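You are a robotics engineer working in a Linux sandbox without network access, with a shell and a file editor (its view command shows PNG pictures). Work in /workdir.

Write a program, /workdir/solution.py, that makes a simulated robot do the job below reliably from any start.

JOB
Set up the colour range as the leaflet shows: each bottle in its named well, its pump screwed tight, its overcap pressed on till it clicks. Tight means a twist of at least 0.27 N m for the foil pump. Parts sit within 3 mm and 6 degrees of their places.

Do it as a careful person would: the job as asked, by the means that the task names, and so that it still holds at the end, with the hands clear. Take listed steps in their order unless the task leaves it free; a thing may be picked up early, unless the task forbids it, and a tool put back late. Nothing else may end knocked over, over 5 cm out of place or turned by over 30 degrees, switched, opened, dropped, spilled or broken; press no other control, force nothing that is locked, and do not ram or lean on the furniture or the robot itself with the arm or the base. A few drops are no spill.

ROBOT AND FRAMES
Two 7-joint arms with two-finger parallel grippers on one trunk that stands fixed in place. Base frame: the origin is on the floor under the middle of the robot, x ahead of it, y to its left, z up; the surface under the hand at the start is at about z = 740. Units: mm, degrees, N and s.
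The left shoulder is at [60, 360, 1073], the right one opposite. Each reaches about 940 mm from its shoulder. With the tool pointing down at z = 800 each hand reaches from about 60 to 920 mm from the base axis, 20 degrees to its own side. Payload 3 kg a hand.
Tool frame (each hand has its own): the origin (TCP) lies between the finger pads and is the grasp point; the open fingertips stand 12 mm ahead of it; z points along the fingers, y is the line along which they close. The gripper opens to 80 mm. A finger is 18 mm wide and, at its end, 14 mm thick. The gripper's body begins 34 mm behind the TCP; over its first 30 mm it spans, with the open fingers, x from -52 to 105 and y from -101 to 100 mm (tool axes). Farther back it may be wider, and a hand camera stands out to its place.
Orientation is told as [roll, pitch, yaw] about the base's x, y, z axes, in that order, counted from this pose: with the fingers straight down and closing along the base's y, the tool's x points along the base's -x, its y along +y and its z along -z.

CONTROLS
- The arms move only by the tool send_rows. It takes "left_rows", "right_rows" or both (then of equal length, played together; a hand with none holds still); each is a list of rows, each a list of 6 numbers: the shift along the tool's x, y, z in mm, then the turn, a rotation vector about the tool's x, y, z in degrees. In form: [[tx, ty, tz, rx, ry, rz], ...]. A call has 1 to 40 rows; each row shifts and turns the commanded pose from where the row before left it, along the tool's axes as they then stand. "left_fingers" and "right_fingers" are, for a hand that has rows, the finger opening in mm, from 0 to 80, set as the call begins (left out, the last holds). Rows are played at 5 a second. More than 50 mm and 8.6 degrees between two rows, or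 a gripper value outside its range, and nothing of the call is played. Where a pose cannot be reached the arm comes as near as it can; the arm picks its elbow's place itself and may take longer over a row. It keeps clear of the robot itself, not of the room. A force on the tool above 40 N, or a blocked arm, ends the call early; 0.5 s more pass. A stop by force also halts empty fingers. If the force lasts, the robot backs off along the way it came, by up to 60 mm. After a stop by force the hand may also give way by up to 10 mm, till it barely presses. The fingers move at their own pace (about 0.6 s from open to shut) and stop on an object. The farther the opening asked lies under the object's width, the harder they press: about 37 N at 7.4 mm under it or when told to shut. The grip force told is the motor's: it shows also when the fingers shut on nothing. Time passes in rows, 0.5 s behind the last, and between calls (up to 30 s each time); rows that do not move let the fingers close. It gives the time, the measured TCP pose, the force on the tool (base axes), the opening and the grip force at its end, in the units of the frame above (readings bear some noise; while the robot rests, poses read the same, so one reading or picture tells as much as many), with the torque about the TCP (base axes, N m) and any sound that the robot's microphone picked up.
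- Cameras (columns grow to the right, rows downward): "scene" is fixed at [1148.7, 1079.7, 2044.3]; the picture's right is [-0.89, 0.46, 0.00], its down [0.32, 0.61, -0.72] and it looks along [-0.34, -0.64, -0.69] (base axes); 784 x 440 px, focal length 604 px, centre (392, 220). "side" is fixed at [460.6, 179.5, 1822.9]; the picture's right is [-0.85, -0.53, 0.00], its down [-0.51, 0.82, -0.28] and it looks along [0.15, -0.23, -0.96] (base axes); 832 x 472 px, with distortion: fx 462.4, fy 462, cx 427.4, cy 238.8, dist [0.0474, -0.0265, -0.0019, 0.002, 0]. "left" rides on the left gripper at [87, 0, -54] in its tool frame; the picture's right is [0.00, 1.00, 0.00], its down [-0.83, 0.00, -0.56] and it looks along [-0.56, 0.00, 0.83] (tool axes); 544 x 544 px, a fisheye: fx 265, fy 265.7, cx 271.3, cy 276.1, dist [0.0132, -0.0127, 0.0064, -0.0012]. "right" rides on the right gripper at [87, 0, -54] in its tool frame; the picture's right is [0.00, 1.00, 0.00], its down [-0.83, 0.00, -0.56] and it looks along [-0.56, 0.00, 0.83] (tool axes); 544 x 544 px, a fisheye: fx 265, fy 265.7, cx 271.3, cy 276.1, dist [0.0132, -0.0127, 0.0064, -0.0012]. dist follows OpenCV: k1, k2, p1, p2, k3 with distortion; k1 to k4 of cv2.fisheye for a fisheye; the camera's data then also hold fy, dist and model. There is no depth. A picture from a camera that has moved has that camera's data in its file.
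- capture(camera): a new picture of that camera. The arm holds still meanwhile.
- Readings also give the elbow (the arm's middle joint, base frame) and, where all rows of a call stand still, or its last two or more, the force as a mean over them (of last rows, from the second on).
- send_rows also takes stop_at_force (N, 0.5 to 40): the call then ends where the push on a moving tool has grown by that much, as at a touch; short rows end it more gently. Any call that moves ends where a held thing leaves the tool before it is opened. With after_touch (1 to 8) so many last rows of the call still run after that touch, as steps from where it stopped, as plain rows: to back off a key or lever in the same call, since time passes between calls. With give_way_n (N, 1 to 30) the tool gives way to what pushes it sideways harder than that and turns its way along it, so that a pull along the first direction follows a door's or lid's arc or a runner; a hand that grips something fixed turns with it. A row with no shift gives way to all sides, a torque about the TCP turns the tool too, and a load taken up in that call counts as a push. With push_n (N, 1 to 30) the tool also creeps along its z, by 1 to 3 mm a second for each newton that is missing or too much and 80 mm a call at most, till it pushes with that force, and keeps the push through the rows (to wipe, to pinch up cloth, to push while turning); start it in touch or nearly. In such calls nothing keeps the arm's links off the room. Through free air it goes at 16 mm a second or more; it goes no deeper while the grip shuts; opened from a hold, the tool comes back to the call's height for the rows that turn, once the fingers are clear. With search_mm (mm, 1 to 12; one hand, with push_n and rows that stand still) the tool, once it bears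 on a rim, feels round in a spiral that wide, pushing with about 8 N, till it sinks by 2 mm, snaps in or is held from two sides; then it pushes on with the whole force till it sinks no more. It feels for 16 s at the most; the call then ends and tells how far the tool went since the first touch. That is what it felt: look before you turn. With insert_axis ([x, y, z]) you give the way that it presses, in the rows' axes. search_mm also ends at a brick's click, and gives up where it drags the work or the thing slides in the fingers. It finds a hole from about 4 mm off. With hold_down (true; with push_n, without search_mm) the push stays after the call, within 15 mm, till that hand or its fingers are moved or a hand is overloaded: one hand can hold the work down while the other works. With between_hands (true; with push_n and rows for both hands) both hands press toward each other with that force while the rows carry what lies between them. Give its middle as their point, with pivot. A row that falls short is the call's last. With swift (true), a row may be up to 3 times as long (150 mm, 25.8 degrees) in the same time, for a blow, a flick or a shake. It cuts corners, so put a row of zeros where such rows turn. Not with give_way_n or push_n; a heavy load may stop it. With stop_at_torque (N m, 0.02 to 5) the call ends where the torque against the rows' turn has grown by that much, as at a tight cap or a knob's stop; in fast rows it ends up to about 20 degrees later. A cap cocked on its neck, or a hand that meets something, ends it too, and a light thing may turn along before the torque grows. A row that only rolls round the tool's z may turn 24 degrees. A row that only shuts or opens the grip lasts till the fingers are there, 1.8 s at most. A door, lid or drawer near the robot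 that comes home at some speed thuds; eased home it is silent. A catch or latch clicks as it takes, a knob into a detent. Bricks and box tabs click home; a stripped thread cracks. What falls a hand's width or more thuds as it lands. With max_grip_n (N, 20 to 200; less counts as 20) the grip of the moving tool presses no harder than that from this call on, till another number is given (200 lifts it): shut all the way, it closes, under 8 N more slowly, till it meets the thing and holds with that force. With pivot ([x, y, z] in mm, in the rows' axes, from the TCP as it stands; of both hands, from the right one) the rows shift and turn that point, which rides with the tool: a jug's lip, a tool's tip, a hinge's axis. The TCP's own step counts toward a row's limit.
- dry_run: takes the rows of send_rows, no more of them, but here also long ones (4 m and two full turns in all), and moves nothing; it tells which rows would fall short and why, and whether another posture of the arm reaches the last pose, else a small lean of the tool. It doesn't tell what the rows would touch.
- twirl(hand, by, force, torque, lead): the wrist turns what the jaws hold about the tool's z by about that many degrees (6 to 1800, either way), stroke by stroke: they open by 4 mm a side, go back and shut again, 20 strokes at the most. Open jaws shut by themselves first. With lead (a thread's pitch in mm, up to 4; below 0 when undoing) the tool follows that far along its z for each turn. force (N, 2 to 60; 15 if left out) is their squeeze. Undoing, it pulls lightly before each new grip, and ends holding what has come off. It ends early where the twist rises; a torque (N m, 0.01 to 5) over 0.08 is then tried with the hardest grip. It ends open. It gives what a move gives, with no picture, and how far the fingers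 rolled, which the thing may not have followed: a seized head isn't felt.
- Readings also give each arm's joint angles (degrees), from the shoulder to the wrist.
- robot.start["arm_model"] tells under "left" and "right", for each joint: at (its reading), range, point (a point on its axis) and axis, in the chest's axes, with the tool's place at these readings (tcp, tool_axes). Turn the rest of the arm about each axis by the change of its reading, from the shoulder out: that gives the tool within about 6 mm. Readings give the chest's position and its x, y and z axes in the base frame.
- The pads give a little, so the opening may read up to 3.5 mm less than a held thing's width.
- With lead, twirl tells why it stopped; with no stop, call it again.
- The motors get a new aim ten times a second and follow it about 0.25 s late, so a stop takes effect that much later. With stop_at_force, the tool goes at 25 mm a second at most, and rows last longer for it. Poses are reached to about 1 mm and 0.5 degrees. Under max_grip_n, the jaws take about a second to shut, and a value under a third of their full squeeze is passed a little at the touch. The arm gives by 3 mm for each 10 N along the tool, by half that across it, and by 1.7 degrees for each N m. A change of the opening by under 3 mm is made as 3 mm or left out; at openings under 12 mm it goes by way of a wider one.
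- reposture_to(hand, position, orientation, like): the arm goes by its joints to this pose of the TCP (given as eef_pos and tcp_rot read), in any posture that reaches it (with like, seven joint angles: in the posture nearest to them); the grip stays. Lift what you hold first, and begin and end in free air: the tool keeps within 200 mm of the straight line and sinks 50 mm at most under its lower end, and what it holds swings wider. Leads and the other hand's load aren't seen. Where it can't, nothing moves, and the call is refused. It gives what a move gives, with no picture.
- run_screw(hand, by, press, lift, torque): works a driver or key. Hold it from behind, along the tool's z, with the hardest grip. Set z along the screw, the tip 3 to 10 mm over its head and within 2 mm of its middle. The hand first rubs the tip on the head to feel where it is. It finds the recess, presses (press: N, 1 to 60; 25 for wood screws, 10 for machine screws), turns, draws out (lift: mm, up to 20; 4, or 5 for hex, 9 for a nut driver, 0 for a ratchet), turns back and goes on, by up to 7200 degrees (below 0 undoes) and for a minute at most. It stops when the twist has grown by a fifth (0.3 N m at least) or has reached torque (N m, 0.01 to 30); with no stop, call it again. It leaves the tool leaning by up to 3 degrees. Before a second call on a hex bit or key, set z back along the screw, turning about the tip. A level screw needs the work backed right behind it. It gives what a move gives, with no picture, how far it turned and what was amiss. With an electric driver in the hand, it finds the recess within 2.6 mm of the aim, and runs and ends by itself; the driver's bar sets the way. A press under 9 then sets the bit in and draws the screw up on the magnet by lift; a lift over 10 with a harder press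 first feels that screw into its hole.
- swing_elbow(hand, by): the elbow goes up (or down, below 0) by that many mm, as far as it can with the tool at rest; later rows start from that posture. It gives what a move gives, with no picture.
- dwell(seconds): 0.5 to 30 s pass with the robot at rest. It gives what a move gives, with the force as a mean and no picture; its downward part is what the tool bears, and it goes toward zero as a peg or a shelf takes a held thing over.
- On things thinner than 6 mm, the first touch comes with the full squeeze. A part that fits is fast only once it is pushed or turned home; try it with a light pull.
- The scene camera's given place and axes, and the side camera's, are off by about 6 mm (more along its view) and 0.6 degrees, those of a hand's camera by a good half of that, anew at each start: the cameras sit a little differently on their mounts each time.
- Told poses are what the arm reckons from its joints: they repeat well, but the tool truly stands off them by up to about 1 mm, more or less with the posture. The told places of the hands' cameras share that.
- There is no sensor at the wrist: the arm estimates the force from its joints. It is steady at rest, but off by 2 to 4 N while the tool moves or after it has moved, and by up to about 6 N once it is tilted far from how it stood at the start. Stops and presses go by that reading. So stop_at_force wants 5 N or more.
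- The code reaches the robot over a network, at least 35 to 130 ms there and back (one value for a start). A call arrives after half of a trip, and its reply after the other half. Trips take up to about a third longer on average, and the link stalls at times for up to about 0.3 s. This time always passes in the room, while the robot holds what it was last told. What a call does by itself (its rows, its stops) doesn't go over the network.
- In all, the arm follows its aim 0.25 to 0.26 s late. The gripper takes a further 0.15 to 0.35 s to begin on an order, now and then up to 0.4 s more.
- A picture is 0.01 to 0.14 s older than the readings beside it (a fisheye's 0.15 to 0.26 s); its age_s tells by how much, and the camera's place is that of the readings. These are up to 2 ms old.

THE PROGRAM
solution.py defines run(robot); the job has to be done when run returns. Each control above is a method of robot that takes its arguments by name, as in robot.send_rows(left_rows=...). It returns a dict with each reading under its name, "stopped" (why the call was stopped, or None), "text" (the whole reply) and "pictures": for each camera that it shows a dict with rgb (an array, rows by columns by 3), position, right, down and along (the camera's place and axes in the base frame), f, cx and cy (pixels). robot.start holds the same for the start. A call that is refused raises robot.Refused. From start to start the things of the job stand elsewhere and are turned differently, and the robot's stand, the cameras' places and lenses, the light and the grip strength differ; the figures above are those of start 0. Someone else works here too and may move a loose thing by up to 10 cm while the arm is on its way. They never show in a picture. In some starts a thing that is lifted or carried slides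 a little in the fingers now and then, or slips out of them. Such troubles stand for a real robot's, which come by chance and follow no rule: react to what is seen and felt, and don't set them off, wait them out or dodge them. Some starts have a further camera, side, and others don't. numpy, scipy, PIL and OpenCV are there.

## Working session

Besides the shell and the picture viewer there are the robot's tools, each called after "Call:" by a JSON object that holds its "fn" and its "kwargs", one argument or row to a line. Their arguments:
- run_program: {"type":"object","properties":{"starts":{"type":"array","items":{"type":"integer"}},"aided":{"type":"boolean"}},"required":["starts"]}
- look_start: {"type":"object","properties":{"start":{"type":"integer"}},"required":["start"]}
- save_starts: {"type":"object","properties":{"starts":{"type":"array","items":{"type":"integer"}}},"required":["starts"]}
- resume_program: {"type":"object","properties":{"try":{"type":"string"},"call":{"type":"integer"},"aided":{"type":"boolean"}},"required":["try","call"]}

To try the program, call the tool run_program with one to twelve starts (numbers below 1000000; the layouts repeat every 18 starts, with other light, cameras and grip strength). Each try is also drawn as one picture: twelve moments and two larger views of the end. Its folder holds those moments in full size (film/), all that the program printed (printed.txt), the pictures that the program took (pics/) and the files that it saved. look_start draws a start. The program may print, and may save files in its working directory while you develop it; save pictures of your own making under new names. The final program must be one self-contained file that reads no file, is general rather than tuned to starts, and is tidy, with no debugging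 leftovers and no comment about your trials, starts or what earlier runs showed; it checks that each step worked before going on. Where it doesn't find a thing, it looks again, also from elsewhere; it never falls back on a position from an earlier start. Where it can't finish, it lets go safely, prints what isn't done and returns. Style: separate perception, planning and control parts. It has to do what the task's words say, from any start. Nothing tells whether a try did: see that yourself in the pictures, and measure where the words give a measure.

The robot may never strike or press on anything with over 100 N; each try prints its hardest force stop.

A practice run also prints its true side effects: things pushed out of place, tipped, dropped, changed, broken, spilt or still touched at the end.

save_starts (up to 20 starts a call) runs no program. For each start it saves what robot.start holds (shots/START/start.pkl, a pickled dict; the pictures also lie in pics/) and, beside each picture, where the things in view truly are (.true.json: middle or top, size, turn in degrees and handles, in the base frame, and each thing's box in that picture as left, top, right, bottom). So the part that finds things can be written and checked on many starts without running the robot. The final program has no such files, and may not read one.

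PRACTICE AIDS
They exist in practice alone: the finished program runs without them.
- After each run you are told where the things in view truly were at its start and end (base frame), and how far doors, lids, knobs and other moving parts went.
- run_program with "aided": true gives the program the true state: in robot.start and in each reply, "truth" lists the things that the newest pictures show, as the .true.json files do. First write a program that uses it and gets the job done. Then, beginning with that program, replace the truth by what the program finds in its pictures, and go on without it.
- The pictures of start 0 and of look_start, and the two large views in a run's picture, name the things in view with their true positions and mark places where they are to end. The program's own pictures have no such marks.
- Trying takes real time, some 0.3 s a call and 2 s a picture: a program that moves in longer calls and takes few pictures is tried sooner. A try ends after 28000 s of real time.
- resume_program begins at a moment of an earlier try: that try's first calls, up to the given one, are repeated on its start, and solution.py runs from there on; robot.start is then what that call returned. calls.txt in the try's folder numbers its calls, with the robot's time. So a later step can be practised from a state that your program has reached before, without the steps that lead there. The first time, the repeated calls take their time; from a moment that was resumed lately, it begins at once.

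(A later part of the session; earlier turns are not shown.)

```bash
cd /workdir && cat src/c1_plan.py src/c2_grips.py
```

```text
# ======================================================================================
# Planning: the arm's kinematics, clearances, and the choice of grips, viewpoints and routes
# ======================================================================================

class Chain:
    """Kinematics of one arm, for many postures at once. Joint angles are in radians."""
    EASY = np.radians([5.0, -5.0, 0.0, 125.0, 0.0, 60.0, -45.0])
    MARGIN = math.radians(8)
    LEAST_BEND = math.radians(34)

    def __init__(self, start, side):
        model = start["arm_model"][side]
        chest = Pose(np.array(start["chest position"], float), np.array(start["chest axes"], float).T)
        self.zero = np.radians(model["at"])
        self.low, self.high = np.radians(model["range"]).T + [[self.MARGIN], [-self.MARGIN]]
        self.low[3] = max(self.low[3], self.LEAST_BEND)
        self.points = chest.outer(model["point"])
        self.axes = unit(np.array(model["axis"]) @ chest.R.T)
        self.skews = np.cross(np.eye(3), self.axes[:, None])
        self.tool = Pose(chest.outer(model["tcp"]),
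                         Rotation.from_matrix(chest.R @ np.array(model["tool_axes"]).T).as_matrix())
        self.roll = np.sign(self.axes[6] @ self.tool.R[:, 2]) * np.radians(np.eye(7)[6])    # of one degree, clockwise

    def room(self, q):
        """How many degrees the tool can still roll counterclockwise, and how many clockwise."""
        return np.sort((np.array([self.low[6], self.high[6]]) - q[6]) / self.roll[6]) * [-1, 1]

    def forward(self, q):
        """The tool's poses, and a point on each joint's axis with that axis."""
        R, shift = np.tile(np.eye(3), (len(q), 1, 1)), np.zeros((len(q), 3))
        points, axes = np.empty((len(q), 7, 3)), np.empty((len(q), 7, 3))
        for i, skew in enumerate(self.skews):
            points[:, i], axes[:, i] = R @ self.points[i] + shift, R @ self.axes[i]
            angle = (q[:, i] - self.zero[i])[:, None, None]
            R = R @ (np.eye(3) + np.sin(angle) * skew + (1 - np.cos(angle)) * (skew @ skew))
            shift = points[:, i] - R @ self.points[i]
        return Pose(R @ self.tool.p + shift, R @ self.tool.R), points, axes

    def solve(self, poses, seed=None):
        """Joint angles for the poses, near the seed if there is one, and which poses are reached."""
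        q = np.array(np.broadcast_to(self.EASY if seed is None else seed, (len(poses.p), 7)))
        if seed is None:
            q = self._descend(poses, q, 16, free=True)[0]
        q, miss = self._descend(poses, q, 16, free=False)
        return q, miss < 1.0

    def _descend(self, poses, q, steps, free):
        """Damped least squares. Left free, the last joint wraps round and the elbow seeks its ease."""
        lever = 300.0
        middle = (self.low[6] + self.high[6]) / 2
        for _ in range(steps):
            tool, points, axes = self.forward(q)
            twist = Rotation.from_matrix(poses.R @ tool.R.transpose(0, 2, 1)).as_rotvec()
            error = np.concatenate([(poses.p - tool.p) / lever, twist], 1)
            miss = np.linalg.norm(error, axis=1) * lever
            if miss.max() < 0.05:
                break
            columns = np.concatenate([np.cross(axes, tool.p[:, None] - points) / lever, axes], 2)
            jacobian = columns.transpose(0, 2, 1)
            ease = (self.EASY - q) * [0, 0, 0.2, 0, 0.03, 0, 0] * free
            rest = error[..., None] - jacobian @ ease[..., None]
            step = (columns @ np.linalg.solve(jacobian @ columns + 1e-3 * np.eye(6), rest))[..., 0] + ease
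            q = q + step * np.minimum(1, 0.5 / (np.abs(step).max(1, keepdims=True) + 1e-9))
            if free:
                q[:, 6] = (q[:, 6] - middle + math.pi) % math.tau + middle - math.pi
                q[:, :6] = np.clip(q[:, :6], self.low[:6], self.high[:6])
            else:
                q = np.clip(q, self.low, self.high)
        return q, miss

    def strain(self, q):
        """How awkward each posture is: near a joint's stop, or with the wrist almost straight."""
        room = np.degrees(np.minimum(q - self.low, self.high - q))
        degrees = np.degrees(q)
        return ((np.clip(25 - room, 0, None) / 10) ** 2).sum(1) + \
            (np.clip(np.abs(degrees[:, 2]) - 35, 0, None) / 20) ** 2 + \
            (np.clip(np.abs(degrees[:, 4]) - 80, 0, None) / 20) ** 2 + \
            (np.clip(np.abs(degrees[:, 5] - 85) - 62, 0, None) / 8) ** 2

    def limb_points(self, q):
        """Points along the middle of the forearm and the wrist."""
        points = self.forward(q)[1]
        share = np.linspace(0, 1, 8)[:, None]
        return np.concatenate([points[:, 3:4] * (1 - share) + points[:, 5:6] * share, points[:, 6:7]], 1)


class Margin(NamedTuple):
    beside: float
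    above: float
    above_ground: float


TIGHT, NEAR, WIDE = Margin(2, 1, 1), Margin(6, 3, 1), Margin(14, 5, 1)
ROOMY, LIMB = Margin(32, 28, 45), Margin(70, 62, 62)
TRAVEL = Margin(32, 25, 165)    # high enough to pass over a bottle wherever it may have been put


class Relief:
    """Height maps of everything on the table, each grown by a margin."""
    CELL, CORNER, SIZE = 2.0, np.array([-200.0, -1000.0]), (1000, 800)

    def __init__(self, world, parts):
        self.table = world.station.p[2] + TABLE.top
        self.mat = world.station.outer(MAT.corners)
        hulls = world.fixed_hulls() + [hull for part in parts for hull in part.hulls()]
        self.hulls = sorted(hulls, key=lambda hull: hull[:, 2].max())
        self.maps = {}

    def _draw(self, margin):
        heights = np.full(self.SIZE, self.table + margin.above_ground, np.float32)
        layers = [(self.mat, margin.above_ground)] + [(hull, margin.above) for hull in self.hulls]
        for hull, above in sorted(layers, key=lambda layer: layer[0][:, 2].max() + layer[1]):
            grown = (hull[:, None] + margin.beside * heading(np.arange(0, 360, 22.5))).reshape(-1, 3)
            cells = np.round((grown[:, :2] - self.CORNER) / self.CELL).astype(np.int32)
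            cv2.fillConvexPoly(heights, cv2.convexHull(cells), float(hull[:, 2].max() + above))
        return heights

    def gap(self, points, margin):
        """How high each set of points stands over the relief; below 0 it is in the way."""
        if margin not in self.maps:
            self.maps[margin] = self._draw(margin)
        cells = np.rint((points[..., :2] - self.CORNER) / self.CELL).astype(np.intp)
        heights = self.maps[margin][np.clip(cells[..., 1], 0, self.SIZE[0] - 1),
                                    np.clip(cells[..., 0], 0, self.SIZE[1] - 1)]
        return (points[..., 2] - heights).min(-1)


def hand_points(opening, load=None):
    """Points all over the hand and what it holds, in the tool's frame."""
    clouds = []
    for block in finger_blocks(opening) + HAND_BLOCKS:
        spacing = 13 if block[2][1] > -100 else 26
        points = grid(*(np.linspace(a, b, math.ceil((b - a) / spacing) + 1) for a, b in block))
        low, high = np.array(block).T
        clouds.append(points[((points == low) | (points == high)).any(1)])
    if load is not None:
        for a, b, *radii in load.shape.sections:
            along = np.linspace(a, b, math.ceil((b - a) / 20) + 1)
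            clouds.append(load.rings(along, np.full(len(along), max(radii)), 8).reshape(-1, 3))
    return np.concatenate(clouds)


class Stop(NamedTuple):
    """A pose for one hand, the posture that reaches it, and how much speaks against it."""
    side: str
    pose: Pose
    q: np.ndarray
    cost: float


class Wish(NamedTuple):
    """A point to look at, and where the camera should be as seen from it."""
    target: np.ndarray
    azimuth: float
    elevation: float
    distance: float


class Planner:
    """Chooses poses that an arm reaches, and that the hand can come down to and leave upward."""
    PARK = {"left": (330.0, 470.0, 1190.0), "right": (330.0, -430.0, 1190.0)}

    def __init__(self, start):
        self.chains = {side: Chain(start, side) for side in SIDES}

    def rate(self, side, poses, relief, opening, rise=0.0):
        """The cost of each pose (infinite where it cannot be had) and its posture."""
        chain = self.chains[side]
        cost, q = np.full(len(poses.p), np.inf), np.zeros((len(poses.p), 7))
        points = poses.outer(hand_points(opening))
        free = np.flatnonzero(relief.gap(points, TIGHT) >= 0)
        if not len(free):
            return cost, q
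        poses, points = poses.at(free), points[free]
        q[free], reached = chain.solve(poses)
        lift = np.maximum(np.broadcast_to(rise, cost.shape)[free], -relief.gap(points, TRAVEL))
        raised, reached_above = chain.solve(poses.raised(lift), q[free])
        clear = relief.gap(chain.limb_points(q[free]), LIMB) >= 0
        crowding = 6.0 * (relief.gap(points, NEAR) < 0) + 1.5 * (relief.gap(points, WIDE) < 0)
        strain = np.maximum(chain.strain(q[free]), chain.strain(raised))
        cost[free] = np.where(reached & reached_above & clear, crowding + strain, np.inf)
        return cost, q

    def best(self, side, poses, relief, opening, now, extra=0.0, rise=0.0):
        """The best of the poses, or None; those near the posture that the arm has now are preferred."""
        cost, q = self.rate(side, poses, relief, opening, rise)
        cost = cost + extra + 0.5 * np.abs(q - now).max(1)
        index = int(cost.argmin())
        return Stop(side, poses.at(index), q[index], cost[index]) if np.isfinite(cost[index]) else None

    def parking(self, side):
        pose = Pose(np.array([self.PARK[side]]), frame(-UP, heading([180.0])))
        return Stop(side, pose.at(0), self.chains[side].solve(pose)[0][0], 0.0)

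    def upright(self, side, place, relief, opening, now):
        """The best upright pose at the place, or None."""
        poses = Pose(np.tile(place, (24, 1)), frame(-UP, heading(np.arange(24) * 15.0)))
        return self.best(side, poses, relief, opening, now)

    def wound_back(self, stop):
        """The same stop, with the wrist rolled counterclockwise as far as it goes."""
        chain = self.chains[stop.side]
        back = chain.room(stop.q)[0] - 10
        return stop._replace(pose=Pose(stop.pose.p, stop.pose.R @ turn(UP, -back)), q=stop.q - back * chain.roll)

    def elbow_up(self, side, pose, now):
        """If the elbow has strayed far to one side, the posture in which it is up again at the same pose."""
        seed = np.r_[now[0] + now[2], now[1], 0.0, now[3:]]
        (q,), (reached,) = self.chains[side].solve(Pose(pose.p[None], pose.R[None]), seed)
        return q if reached and abs(now[2]) - abs(q[2]) > math.radians(30) else None

    def swing(self, side, pose, now, pivot, relief, opening):
        """How far the hand can swing each way round an upright axis through the pivot."""
        chain, angles = self.chains[side], np.arange(-110.0, 111.0, 5.0)
        poses = Pose(pivot + turn(UP, angles) @ (pose.p - pivot), turn(UP, angles) @ pose.R)
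        q, reached = chain.solve(poses, now + np.outer(angles * pose.R[2, 2], chain.roll))
        free = reached & (np.abs(q - now)[:, :6].max(1) < 0.45) & (relief.gap(chain.limb_points(q), LIMB) >= 0) & \
            (relief.gap(poses.outer(hand_points(opening)), NEAR) >= 0)
        return (min(-5.0, angles[~free & (angles < 0)].max(initial=-115) + 5),
                max(5.0, angles[~free & (angles > 0)].min(initial=115) - 5))

    def viewpoint(self, side, relief, blinds, wish, now, load, opening):
        """A pose for the hand's camera as near to the wished one as can be, with none of the blinds in sight."""
        swing, climb, stretch, aim = grid((0, -25, 25, -50, 50, -90, 90, -135, 135, 180), (0, -12, 14, 28),
                                          (1, 1.25, 1.55, 2), (8, -10, 26)).T
        out, steep = heading(wish.azimuth + swing), np.minimum(wish.elevation + climb, 86)
        rays = np.cos(np.radians(steep))[:, None] * out + np.sin(np.radians(steep))[:, None] * UP
        eyes = wish.target + (wish.distance * stretch)[:, None] * rays
        R = frame(-UP, out) @ turn([0, 1, 0], steep - CAMERA_DIP - aim)
        poses = Pose(eyes - R @ CAMERA_AT, R)
        sight = wish.target + rays[:, None] * np.arange(25.0, 300.0, 6.0)[:, None]
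        extra = np.abs(swing) / 20 + np.abs(climb) / 12 + 4 * (stretch - 1) + np.abs(aim - 8) / 30 + \
            4.0 * (blinds.gap(sight, NEAR) < 0) + 3.0 * (blinds.gap(sight, WIDE) < 0)
        extra[relief.gap(poses.outer(hand_points(opening, load)), ROOMY) < 0] = np.inf
        wanted = np.argsort(extra)[:200]
        return self.best(side, poses.at(wanted), relief, opening, now, extra[wanted])

    def routes(self, start, q, stop, relief, body):
        """Ways from above the start to above the stop, clear of everything: the direct one first."""
        chain = self.chains[stop.side]
        ends = Pose(np.array([start.p, stop.pose.p]), np.array([start.R, stop.pose.R]))
        ends = ends.raised(np.maximum(0, -relief.gap(ends.outer(body), TRAVEL)))
        (first, last), _ = chain.solve(ends, np.array([q, stop.q]))
        halfway = (first + last) / 2
        drawn_in = np.r_[halfway[0], Chain.EASY[1:6], halfway[6]]
        for postures in ((first, last), (first, drawn_in, last)):
            legs = [np.linspace(a, b, math.ceil(np.degrees(np.abs(b - a)).max() / 2.5) + 2)
                    for a, b in itertools.pairwise(postures)]
            joints = np.concatenate(legs)
            path = chain.forward(joints)[0]
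            share = np.linspace(0, 1, len(joints))[:, None]
            path = path.shifted((ends.p[0] - path.p[0]) * (1 - share) + (ends.p[1] - path.p[-1]) * share)
            path.R[[0, -1]] = ends.R
            lack = np.maximum(-relief.gap(path.outer(body), TRAVEL), -relief.gap(chain.limb_points(joints), LIMB))
            lack = ndimage.maximum_filter1d(np.maximum(lack, 0), 3)
            lift = np.minimum(np.maximum.accumulate(lack), np.maximum.accumulate(lack[::-1])[::-1])
            path = path.raised(lift)
            if lift.max() < 250 and chain.solve(path, joints)[1].all():
                yield path


class Fit(NamedTuple):
    """How the fingers take a shape."""
    height: float       # of the tool over its foot, in an untilted grip
    lowest: float       # how near to its foot they may come
    width: float
    opening: float
    squeezes: tuple     # gently first, so that the part finds its place between them


FITS = {BOTTLE: Fit(118.0, 106.5, 22.4, 42.0, (20.0, 200.0)), PUMP: Fit(18.0, 4.5, 27.0, 41.0, (20.0, 200.0)),
        CAP: Fit(16.0, 4.5, 23.0, 37.0, (20.0,))}
SPINS = np.arange(0.0, 360.0, 15.0)


class Grip(NamedTuple):
    """A way to hold a part: where it then is in the tool's frame, how wide it is there, and what speaks against it."""
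    held: Part
    width: float
    cost: float


def side_grip(shape, tilt):
    """A grip across the axis. Untilted, the hand comes from the part's top; tilted, the fingers spare the ground."""
    sine, cosine = math.sin(math.radians(tilt)), math.cos(math.radians(tilt))
    along = FITS[shape].lowest + FINGER_AHEAD * abs(cosine) + FINGER_HALF * abs(sine) if tilt else FITS[shape].height
    ahead = max(0.0, FINGER_AHEAD * abs(sine) + FINGER_HALF * abs(cosine) + 2.5 - shape.radius) * (abs(tilt) >= 45)
    axis = np.array([sine, 0.0, -cosine])
    foot = ahead * np.array([np.sign(tilt) * cosine, 0.0, abs(sine)]) - (along if cosine > -0.01 else shape.top - along) * axis
    return Grip(Part(shape, foot, axis), FITS[shape].width, abs(tilt) / 60 + 2.0 * (shape is PUMP and tilt != 0))


def grips_for(shape):
    tilts = (15, 30, 45, 52, 60, 68, 75, 90) + (105, 120, 135) * (shape is CAP)
    grips = [side_grip(shape, 0)] + [side_grip(shape, sign * tilt) for tilt in tilts for sign in (1, -1)]
    if shape is CAP:
        grips += [Grip(Part(CAP, np.array([0.0, -sign * CAP.top / 2, 6.5]), np.array([0.0, sign, 0.0])), CAP.top, 4.0)
                  for sign in (1, -1)]
    return grips


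def holding(helds, part):
    """The tool's poses in which each of the held parts coincides with the part: a full turn round its axis."""
    axes, feet = np.array([held.axis for held in helds]), np.array([held.foot for held in helds])
    R = frame(part.axis, across(part.axis)) @ turn(UP, SPINS) @ np.swapaxes(frame(axes, across(axes)), 1, 2)[:, None]
    return Pose((part.foot - (R @ feet[:, None, :, None])[..., 0]).reshape(-1, 3), R.reshape(-1, 3, 3))


def aligned(pose, held, part):
    """The pose nearest to the given one in which the held part coincides with the part."""
    axis = pose.R @ held.axis
    R = turn(np.cross(axis, part.axis), angle_between(axis, part.axis)) @ pose.R
    return Pose(part.foot - R @ held.foot, R)


class Transfer(NamedTuple):
    """One hand takes a part in a grip and brings it to a goal."""
    part: Part
    goal: Part
    grip: Grip
    pick: Stop
    cost: float


def cheapest(choices):
    return min(filter(None, choices), key=lambda choice: choice.cost, default=None)


class Handling:
    """Plans how parts get from where they are to where they belong, if need be by way of a free spot on the mat."""
    SPOTS = grid(np.arange(-175, 70, 30), np.arange(-110, 380, 30), [0])

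    def __init__(self, planner, world):
        self.planner, self.world = planner, world

    def _rate(self, side, helds, part, relief):
        """Poses, costs and postures, by grip and by spin, for having the part where it is."""
        poses = holding(helds, part)
        level = np.flatnonzero(np.abs(poses.R[:, 2, 1]) < 0.05)
        cost, q = np.full(len(poses.p), np.inf), np.zeros((len(poses.p), 7))
        rise = -relief.gap(np.vstack(part.hulls()), TRAVEL)
        cost[level], q[level] = self.planner.rate(side, poses.at(level), relief, FITS[part.shape].opening, rise)
        return poses, cost.reshape(len(helds), -1), q.reshape(len(helds), -1, 7)

    def _grip_costs(self, side, part, relief):
        grips = grips_for(part.shape)
        return self._rate(side, [grip.held for grip in grips], part, relief)[1].min(1)

    def pick_cost(self, part, relief):
        own = [grip.cost for grip in grips_for(part.shape)]
        return min((self._grip_costs(side, part, relief) + own).min() for side in SIDES)

    def transfer(self, part, goals, at_part, at_goal, penalties=itertools.repeat(0.0)):
        """The cheapest way for one hand to bring the part to one of the goals, or None."""
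        choices = []
        for side in SIDES:
            grips = grips_for(part.shape)
            grips = list(itertools.compress(grips, np.isfinite(self._grip_costs(side, part, at_part))))
            if not grips:
                continue
            helds, own = [grip.held for grip in grips], np.array([grip.cost for grip in grips])
            poses, picks, q_pick = self._rate(side, helds, part, at_part)
            for goal, penalty in zip(goals, penalties):
                _, puts, q_put = self._rate(side, helds, goal, at_goal)
                cost = (picks + own[:, None])[:, :, None] + puts[:, None] + \
                    0.5 * np.abs(q_pick[:, :, None] - q_put[:, None]).max(-1)
                i, j, k = np.unravel_index(cost.argmin(), cost.shape)
                if np.isfinite(cost[i, j, k]):
                    pick = Stop(side, poses.at(i * len(SPINS) + j), q_pick[i, j], picks[i, j])
                    choices.append(Transfer(part, goal, grips[i], pick, cost[i, j, k] + penalty))
        return cheapest(choices)

    def put(self, side, held, goal, relief, now):
        """The best stop at which a hand has what it holds at the goal, or None."""
        poses, cost, q = self._rate(side, [held], goal, relief)
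        cost = cost[0] + 0.5 * np.abs(q[0] - now).max(1)
        index = int(cost.argmin())
        return Stop(side, poses.at(index), q[0, index], cost[index]) if np.isfinite(cost[index]) else None

    def free_spots(self, part, shun):
        """A few spots of the mat, as far from the other parts and from each other as can be."""
        local = self.SPOTS[~PLINTH.holds(self.SPOTS, 55) & ~RACK.holds(self.SPOTS, 100)]
        spots = self.world.station.outer(local)
        room = np.minimum(130, 0.6 * part.distance(spots) + 30)
        free = np.ones(len(spots), bool)
        for other in self.world.parts + [well.finished()[0] for well in self.world.wells]:
            if other is not part:
                room = np.minimum(room, other.distance(spots) + 45 * (other.lying or other.shape is CAP))
                free &= other.distance(spots) > (170 if other in shun else other.shape.radius + 28)
        chosen = []
        for spot in spots[free][np.argsort((0.05 * np.abs(local[:, 1]) - room)[free], kind="stable")]:
            if len(chosen) < 6 and all(np.linalg.norm(spot - other) > 75 for other in chosen):
                chosen.append(spot)
        return chosen

    def rests(self, part, shun=()):
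        """Ways for the part to rest on the mat, or in the rack."""
        ways = [(False, 0)] * (part.shape is not PUMP and part.oriented)
        ways += [(True, angle) for angle in range(0, 360, 45)] * (part.shape is not BOTTLE)
        rests = [at_rest(self.world, part.shape, lying, [*spot[:2], angle])
                 for spot in self.free_spots(part, shun) for lying, angle in ways]
        return rests + [Part(PUMP, slot) for slot in self.world.free_slots() if part.shape is PUMP]

    def refuge(self, side, held, pose, now, relief):
        """The rest, upright if it can be, at which a hand best sets down what it holds."""
        rests = self.rests(held.carried_by(pose))
        rests += [Part(CAP, rest.point(CAP.top), -UP) for rest in rests if rest.shape is CAP and not rest.lying]
        stops = [(self.put(side, held, rest, relief, now), rest) for rest in rests]
        costs = [(stop.cost + 8.0 * (1 - rest.axis[2]), index) for index, (stop, rest) in enumerate(stops) if stop]
        if not costs:
            raise Trouble(f"there is no free spot for the {held}")
        return stops[min(costs)[1]][1]

    def detour(self, part, goal, now, later, at_goal, shun=()):
        """The first leg of a way to the goal by a free spot, with the cost of both legs; or None."""
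        own = np.array([grip.cost for grip in grips_for(part.shape)])
        ends = {side: self._grip_costs(side, goal, at_goal) + own for side in SIDES}
        rests = self.rests(part, shun)
        onward = [min(40.0, *((self._grip_costs(side, rest, later) + ends[side]).min() for side in SIDES)) + 2.0 * rest.lying
                  for rest in rests]
        return self.transfer(part, rests, now, now, onward)
```

```bash
cd /workdir && cat src/b1_view.py src/b2_parts.py
```

```text
# ======================================================================================
# Perception: pictures, the station, the cameras' mounts, and the parts
# ======================================================================================

class View:
    """A picture with its camera. Of a hand's camera, it also knows what the hand itself hides."""

    def __init__(self, picture, tool=None, opening=80.0, load=None):
        self.rgb = np.ascontiguousarray(picture["rgb"])
        axes = np.array([picture["right"], picture["down"], picture["along"]], float).T
        self.told = Pose(np.array(picture["position"], float), Rotation.from_matrix(axes).as_matrix())
        self.pose = self.told
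        self.tool = tool
        self.loads = [] if load is None else [load.carried_by(tool)]
        self.focal = np.array([picture["f"], picture.get("fy", picture["f"])])
        self.centre = np.array([picture["cx"], picture["cy"]])
        self.fisheye = picture.get("model") == "fisheye"
        self.distortion = np.array(picture.get("dist", np.zeros(5)), float)
        self.valid = self._unhidden(opening)
        self._edges = {}

    def mounted(self, error):
        """The camera's pose, given how it is shifted (mm) and turned (degrees) on its mount."""
        return Pose(self.told.outer(error[:3]), self.told.R @ Rotation.from_rotvec(error[3:], degrees=True).as_matrix())

    def from_tool(self):
        """The same view, told in the tool's frame, with nothing held in the way."""
        view = copy.copy(self)
        view.pose, view.loads = Pose(self.tool.inner(self.pose.p), self.tool.R.T @ self.pose.R), []
        return view

    def project(self, points, pose=None):
        local = (self.pose if pose is None else pose).inner(points)
        x, y, z, k = local[..., 0], local[..., 1], local[..., 2], self.distortion
        if self.fisheye:
            off_axis = np.hypot(x, y) + 1e-9
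            angle = np.arctan2(off_axis, z)
            square = np.minimum(angle * angle, 2.5)
            scale = angle * (1 + square * (k[0] + square * (k[1] + square * (k[2] + square * k[3])))) / off_axis
        else:
            z = np.maximum(z, 1.0)
            square = np.minimum((x * x + y * y) / (z * z), 1.5)
            scale = (1 + square * (k[0] + square * k[1])) / z
        return np.stack([x * scale, y * scale], -1) * self.focal + self.centre

    def _unhidden(self, opening):
        valid = np.full(self.rgb.shape[:2], 1, np.uint8)
        if self.fisheye:
            rim = ndimage.binary_opening(self.rgb.max(2) < 6, iterations=2, border_value=1)
            rows, columns = np.indices(valid.shape)
            valid[rim & (np.hypot(columns - self.centre[0], rows - self.centre[1]) > 270)] = 0
            valid = cv2.erode(valid, np.ones((9, 9), np.uint8))
        if self.tool is not None:
            for block in finger_blocks(opening):
                corners = self.project(self.tool.outer(grid(*block)))
                cv2.fillConvexPoly(valid, cv2.convexHull(corners.astype(np.int32)), 0)
            palm = self.project(self.tool.outer(grid([20], np.linspace(-200, 200, 41), [-33])))
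            cv2.fillPoly(valid, [np.vstack([palm, [[900, 900], [-400, 900]]]).astype(np.int32)], 0)
            valid = cv2.erode(valid, np.ones((11, 11), np.uint8))
        valid[[0, -1]] = 0
        valid[:, [0, -1]] = 0
        return valid

    def sees(self, pixels):
        cells = np.rint(pixels).astype(np.intp)
        height, width = self.valid.shape
        return self.valid[np.clip(cells[..., 1], 0, height - 1), np.clip(cells[..., 0], 0, width - 1)] > 0

    @staticmethod
    def sample(image, pixels):
        """The image's values at pixel places of any shape."""
        flat = pixels.reshape(-1, 2).astype(np.float32)
        block = np.zeros((-(-len(flat) // 1024) * 1024, 2), np.float32)
        block[:len(flat)] = flat
        values = cv2.remap(image, block.reshape(-1, 1024, 2), None, cv2.INTER_LINEAR, borderMode=cv2.BORDER_REPLICATE)
        return values.reshape(-1, *image.shape[2:])[:len(flat)].reshape(*pixels.shape[:-1], *image.shape[2:])

    def grey(self, blur=0.7):
        return cv2.GaussianBlur(self.rgb.astype(np.float32).mean(2), (0, 0), blur)

    def edges(self, blur):
        """Each pixel's edge as a vector at twice its normal's angle; its length is up to 1, faint or strong."""
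        if blur not in self._edges:
            smooth = cv2.GaussianBlur(np.sqrt(self.rgb.astype(np.float32) + 12), (0, 0), blur)
            dx, dy = cv2.Scharr(smooth, -1, 1, 0), cv2.Scharr(smooth, -1, 0, 1)
            doubled = np.stack([(dx * dx - dy * dy).sum(2), (2 * dx * dy).sum(2)], -1)
            strength = np.sqrt(np.linalg.norm(doubled, axis=-1)) + 1e-6
            grain = np.quantile(strength[self.valid > 0], 0.3)
            nearby = cv2.GaussianBlur(cv2.dilate(strength, np.ones((5, 5), np.uint8)), (0, 0), 1.0)
            self._edges[blur] = doubled / (strength * (np.maximum(nearby, strength) + 4 * grain))[..., None]
        return self._edges[blur]

    def support(self, points, tangents, blur):
        """How well the picture shows an edge along each tangent (-1 to 1), and which points it can see."""
        pixels = self.project(points)
        along = self.project(points + tangents) - pixels
        edge = self.sample(self.edges(blur), pixels)
        x, y = along[..., 0], along[..., 1]
        return (edge[..., 0] * (y * y - x * x) - edge[..., 1] * 2 * x * y) / (x * x + y * y + 1e-9), self.sees(pixels)


def plinth_pattern(yaw, cell):
    """The plinth's top as seen from above: bright, with dark wells, on a dark mat."""
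    x, y = np.meshgrid(np.arange(-140, 141, cell), np.arange(-196, 197, cell), indexing="ij")
    local = np.stack([x, y, np.zeros_like(x)], -1) @ turn(UP, yaw)
    in_well = (np.linalg.norm(local[..., None, :] - WELLS, axis=-1) < WELL_RADIUS).any(-1)
    return (PLINTH.holds(local) & ~in_well).astype(np.float32), PLINTH.holds(local, 14).astype(np.float32)


def locate_station(views):
    """The rough pose of the station, or None: where the views best match the plinth's pattern."""
    cell = 4.0
    xs, ys = np.arange(150, 1200, cell), np.arange(-800, 800, cell)
    plane = grid(xs, ys, [PLINTH_HEIGHT]).reshape(len(xs), len(ys), 3)
    flats = []
    for view in views:
        pixels = view.project(plane)
        flats.append(np.log(view.sample(view.grey(), pixels) + 20))
    best, station = 0.0, None
    for yaw in np.arange(-27.0, 28.0, 3.0):
        pattern, mask = plinth_pattern(yaw, cell)
        matches = [cv2.matchTemplate(flat, pattern, cv2.TM_CCOEFF_NORMED, mask=mask) for flat in flats]
        matches = [ndimage.maximum_filter(np.where(np.abs(m) <= 1, m, 0), 3).clip(0) for m in matches]
        score = ndimage.gaussian_filter(sum(match ** 3 for match in matches), 1.0)
        row, column = np.unravel_index(score.argmax(), score.shape)
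        if score[row, column] > best:
            best = score[row, column]
            station = Pose(plane[row + pattern.shape[0] // 2, column + pattern.shape[1] // 2], turn(UP, yaw))
    return station if best > 0.3 else None


def plinth_edges():
    """Points on the edges of the plinth's top, with the direction in which it turns dark."""
    circle = heading(np.arange(0, 360, 15))
    points, darker = [well + WELL_RADIUS * circle for well in WELLS], [-circle] * len(WELLS)
    for a, b in zip(PLINTH.corners, np.roll(PLINTH.corners, -1, 0)):
        share = np.linspace(0.06, 0.94, int(np.linalg.norm(b - a) / 12))[:, None]
        points.append(a + share * (b - a))
        darker.append(np.tile(np.cross(unit(b - a), UP), (len(share), 1)))
    return np.vstack(points), np.vstack(darker)


def find_steps(view, pose, points, darker, reach):
    """Near each point of an edge, the place in the picture where it turns dark most sharply."""
    pixels = view.project(points, pose)
    along = unit(view.project(points + 0.5 * np.cross(darker, UP), pose) - pixels)
    normal = along[:, ::-1] * [1, -1]
    normal *= np.sign(dot(view.project(points + 0.5 * darker, pose) - pixels, normal))[:, None]
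    offsets = np.arange(-reach - 1, reach + 1.01, 0.5)
    profile = view.sample(view.grey(), pixels[:, None] + normal[:, None] * offsets[:, None])
    fall = profile[:, :-2] - profile[:, 2:]
    peak, each = fall[:, 1:-1].argmax(1) + 1, np.arange(len(points))
    before, at, after = fall[each, peak - 1], fall[each, peak], fall[each, peak + 1]
    fine = np.clip(0.5 * (before - after) / np.minimum(before - 2 * at + after, -1e-6), -1, 1)
    return pixels + normal * (offsets[peak + 1] + 0.5 * fine)[:, None], normal, (at > 4) & view.sees(pixels)


def calibrate(station, views):
    """Fits the station's pose and each hand camera's mount to the views ({side: views}) of the plinth.

    Returns the station, the mounts' errors, and each view's misfit in pixels.
    """
    points, darker = plinth_edges()
    shots = [(4 + 6 * i, view) for i, side in enumerate(views) for view in views[side]]
    x = np.r_[station.p, bearing(station.R[:, 0]), np.zeros(6 * len(views))]
    spread = np.tile([3, 3, 5, 0.4, 0.4, 0.4], len(views))

    def misfits(x):
        edges = Pose(x[:3], turn(UP, x[3])).outer(points)
        return [dot(view.project(edges, view.mounted(x[at:at + 6])) - found, normal)[seen]
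                for (at, view), (found, normal, seen) in zip(shots, steps)]

    for reach in (14, 10, 6, 3, 2, 2):
        pose = Pose(x[:3], turn(UP, x[3]))
        steps = [find_steps(view, view.mounted(x[at:at + 6]), pose.outer(points), darker @ pose.R.T, reach)
                 for at, view in shots]
        # The views tell the height only weakly: where they agree with the table's known height, it is kept.
        free = np.ones(len(x))
        if reach <= 2 and abs(x[2] - PLINTH_HEIGHT) < 4:
            x[2], free[2] = PLINTH_HEIGHT, 0
        x = x + free * least_squares(
            lambda step: np.concatenate(misfits(x + free * step) + [0.5 * (x + step)[4:] / spread]), 0 * x,
            loss="soft_l1" if reach > 3 else "cauchy", f_scale=0.5).x
    mounts = {side: x[4 + 6 * i:10 + 6 * i] for i, side in enumerate(views)}
    return Pose(x[:3], turn(UP, x[3])), mounts, [np.median(np.abs(m)) if len(m) > 30 else np.inf for m in misfits(x)]


# Circles on each shape that show as edges: place along the axis, radius, and the way its face looks (0: any).
RIMS = {"bottle": ((0.5, 18.2, -1), (125, 10.8, 0)),
        "pump": ((0, 13.5, -1), (21, 13.2, 1), (44, 7.8, 1)),
        "overcap": ((0, 11.4, 0), (28, 11.2, 0))}
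MEDIUM, SOFT = 1.1, 1.7     # how much the pictures are blurred, in pixels


def outline(shape, feet, axes, eye, spacing):
    """The edges that the shape shows to the eye at each of many poses: points, tangents and weights."""
    feet, axes = feet[:, None], axes[:, None]
    depth = dot(feet - eye, axes)
    offset = feet - eye - depth[..., None] * axes
    away, distance = unit(offset), np.linalg.norm(offset, axis=-1) + 1e-6
    sideways = np.cross(axes, away)
    pieces = []
    for a, b, ra, rb in shape.sections:
        count = max(1, round((b - a) / spacing * (0.4 if ra < 3 else 1)))
        share = (np.arange(count) + 0.5) / count
        along, radius, slope = a + share * (b - a), ra + share * (rb - ra), (rb - ra) / (b - a)
        cosine = (slope * (depth + along) - radius) / distance
        sine = np.sqrt(np.clip(1 - cosine ** 2, 0, 1))
        weight = np.minimum(1, 3 * sine) * np.minimum(1, 1.5 * distance / np.hypot(distance, depth + along))
        for sign in (1, -1):
            out = np.clip(cosine, -1, 1)[..., None] * away + sign * sine[..., None] * sideways
            pieces.append((feet + along[:, None] * axes + radius[:, None] * out, axes + slope * out, weight))
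    for along, radius, facing in RIMS.get(shape.name, ()):
        count = max(6, round(math.tau * radius / spacing))
        angle = (np.arange(count) + 0.5) * math.tau / count
        out = np.cos(angle)[:, None] * away + np.sin(angle)[:, None] * sideways
        wall_shows = distance * np.cos(angle) + radius < 0
        face_shows = (facing or along - shape.top / 2) * (depth + along) < 0
        weight = np.where(wall_shows != face_shows, 1.0, 0.4 * (face_shows | (facing == 0)))
        pieces.append((feet + along * axes + radius * out, np.cross(axes, out), weight))
    return [np.concatenate(piece, 1) for piece in zip(*pieces)]


def supports(shape, feet, axes, views, spacing=5.0, blur=SOFT):
    """For each pose and each point of the outline: how well the views bear it out, and how much they weigh."""
    axes = np.broadcast_to(axes, feet.shape)
    middles = feet + axes * shape.top / 2
    count = outline(shape, feet[:1], axes[:1], np.zeros(3), spacing)[2].shape[1]
    total, weight = np.zeros((len(feet), count)), np.full((len(feet), count), 0.3)
    for view in views:
        distance = np.linalg.norm(middles - view.pose.p, axis=1)
        near = np.flatnonzero(distance < 470)
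        near = near[view.sees(view.project(middles[near]))]
        if len(near):
            points, tangents, weights = outline(shape, feet[near], axes[near], view.pose.p, spacing)
            support, seen = view.support(points, tangents, blur)
            weights = weights * seen * np.minimum(300 / distance[near, None], 3) ** 2
            total[near] += weights * np.maximum(support, -0.15)
            weight[near] += weights
    return total / weight, weight


def evidence(*arguments, **options):
    """How well the views bear out a shape at each pose, from about 0 to 1."""
    support, weight = supports(*arguments, **options)
    return (support * weight).sum(1) / weight.sum(1)


def climb(score, start, spans, rounds=4, count=5):
    """The best point of ever finer grids round the start, and its score."""
    best, spans = np.array(start, float), np.array(spans, float)
    for _ in range(rounds):
        points = best + grid(*(np.linspace(-span, span, count if span else 1) for span in spans))
        scores = score(points)
        best, spans = points[scores.argmax()], spans * 0.55
    return best, scores.max()


def resting(world, shape, lying, places):
    """Feet and axes of parts at rest; each row of places is the middle's x and y, and the axis's bearing."""
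    middles = np.c_[places[:, :2], np.zeros(len(places))]
    if not lying:
        return middles + world.ground(middles)[:, None] * UP, np.tile(UP, (len(places), 1))
    axes = heading(places[:, 2])
    return middles + (world.ground(middles) + shape.radius)[:, None] * UP - axes * shape.top / 2, axes


def at_rest(world, shape, lying, place):
    (foot,), (axis,) = resting(world, shape, lying, np.array([place], float))
    return Part(shape, foot, axis)


def peaks(scores, size, count):
    """Indices of the highest local maxima."""
    tops = np.argwhere(scores == ndimage.maximum_filter(scores, size))
    return tops[np.argsort(-scores[tuple(tops.T)])[:count]]


def candidates(world, shape, lying, views, area):
    """Rough places (x, y, bearing) within an area of the station where the views suggest such a part."""
    cell = 3.5
    xs, ys = np.arange(area.x0, area.x1, cell), np.arange(area.y0, area.y1, cell)
    local = grid(xs, ys, [0])
    spots = world.station.outer(local)
    free = TABLE.holds(local) & ~WALLS[0].holds(local, 35) & ~RACK.holds(local) & ~world.under_leaflet(spots)
    for part in world.parts:
        free &= part.distance(spots) > part.shape.radius
    if not lying:
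        scores = np.zeros(len(spots))
        scores[free] = evidence(shape, *resting(world, shape, False, spots[free]), views, shape.top / 5, SOFT)
        return spots.reshape(len(xs), len(ys), 3)[tuple(peaks(scores.reshape(len(xs), -1), 9, 14).T)]
    # A lying part shows as two parallel edges: score thin slices of its longest section, then add them up along it.
    a, b, radius, _ = max(shape.sections, key=lambda section: section[1] - section[0])
    piece = Shape("slice", ((-1, 1, radius, radius),))
    middles = spots[free] * [1, 1, 0] + (world.ground(spots[free]) + shape.radius)[:, None] * UP
    bearings = np.arange(0, 180, 7.5 if b - a > 50 else 15)
    maps, sides = [], np.zeros((len(spots), 2), np.float32)
    for angle in bearings:
        sides[free] = supports(piece, middles, heading(angle) @ world.station.R.T, views, blur=SOFT)[0]
        steps = np.linspace(-0.45, 0.45, 21)[:, None] * (b - a) / cell * heading(angle)[:2]
        kernel = np.histogram2d(*steps.T, bins=[np.arange(-15.5, 16)] * 2)[0] / len(steps)
        maps.append(cv2.filter2D(sides.reshape(len(xs), len(ys), 2), -1, kernel).min(-1))
    k, i, j = peaks(np.array(maps), (3, 5, 5), 400).T
    flips, slides = grid((0, 180), np.linspace(-0.3, 0.3, 9) * (b - a) + (shape.top - a - b) / 2).T
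    angles = bearings[k, None] + flips + bearing(world.station.R[:, 0])
    places = np.dstack([(spots[i * len(ys) + j, None] + heading(angles) * slides[:, None])[..., :2], angles])
    scores = evidence(shape, *resting(world, shape, True, places.reshape(-1, 3)), views, 9, SOFT).reshape(len(k), -1)
    places, chosen = places[np.arange(len(k)), scores.argmax(1)], []
    for place in places[np.argsort(-scores.max(1))]:
        if sum(np.linalg.norm(place[:2] - other[:2]) < 15 for other in chosen) < 2:
            chosen.append(place)
    return chosen[:24]


def find_parts(world, shape, lying, views, area, most):
    """So many parts at the most, not yet known, that lie or stand in the area, with their certainty; the surest first."""
    def score(places):
        return evidence(shape, *resting(world, shape, lying, places), views, 9, SOFT)

    fits, found = [], []
    for place in candidates(world, shape, lying, views, area):
        place, _ = climb(score, place, [5, 5, (25 if shape is CAP else 7) * lying], 3)
        fits.append(refit(at_rest(world, shape, lying, place), views, 3.0, world.parts))
    for part, certainty in sorted(fits, key=lambda fit: -fit[1]):
        if not any(part.overlaps(other) for other in world.parts + [fit[0] for fit in found]):
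            found.append((part, certainty))
    return found[:most]
```

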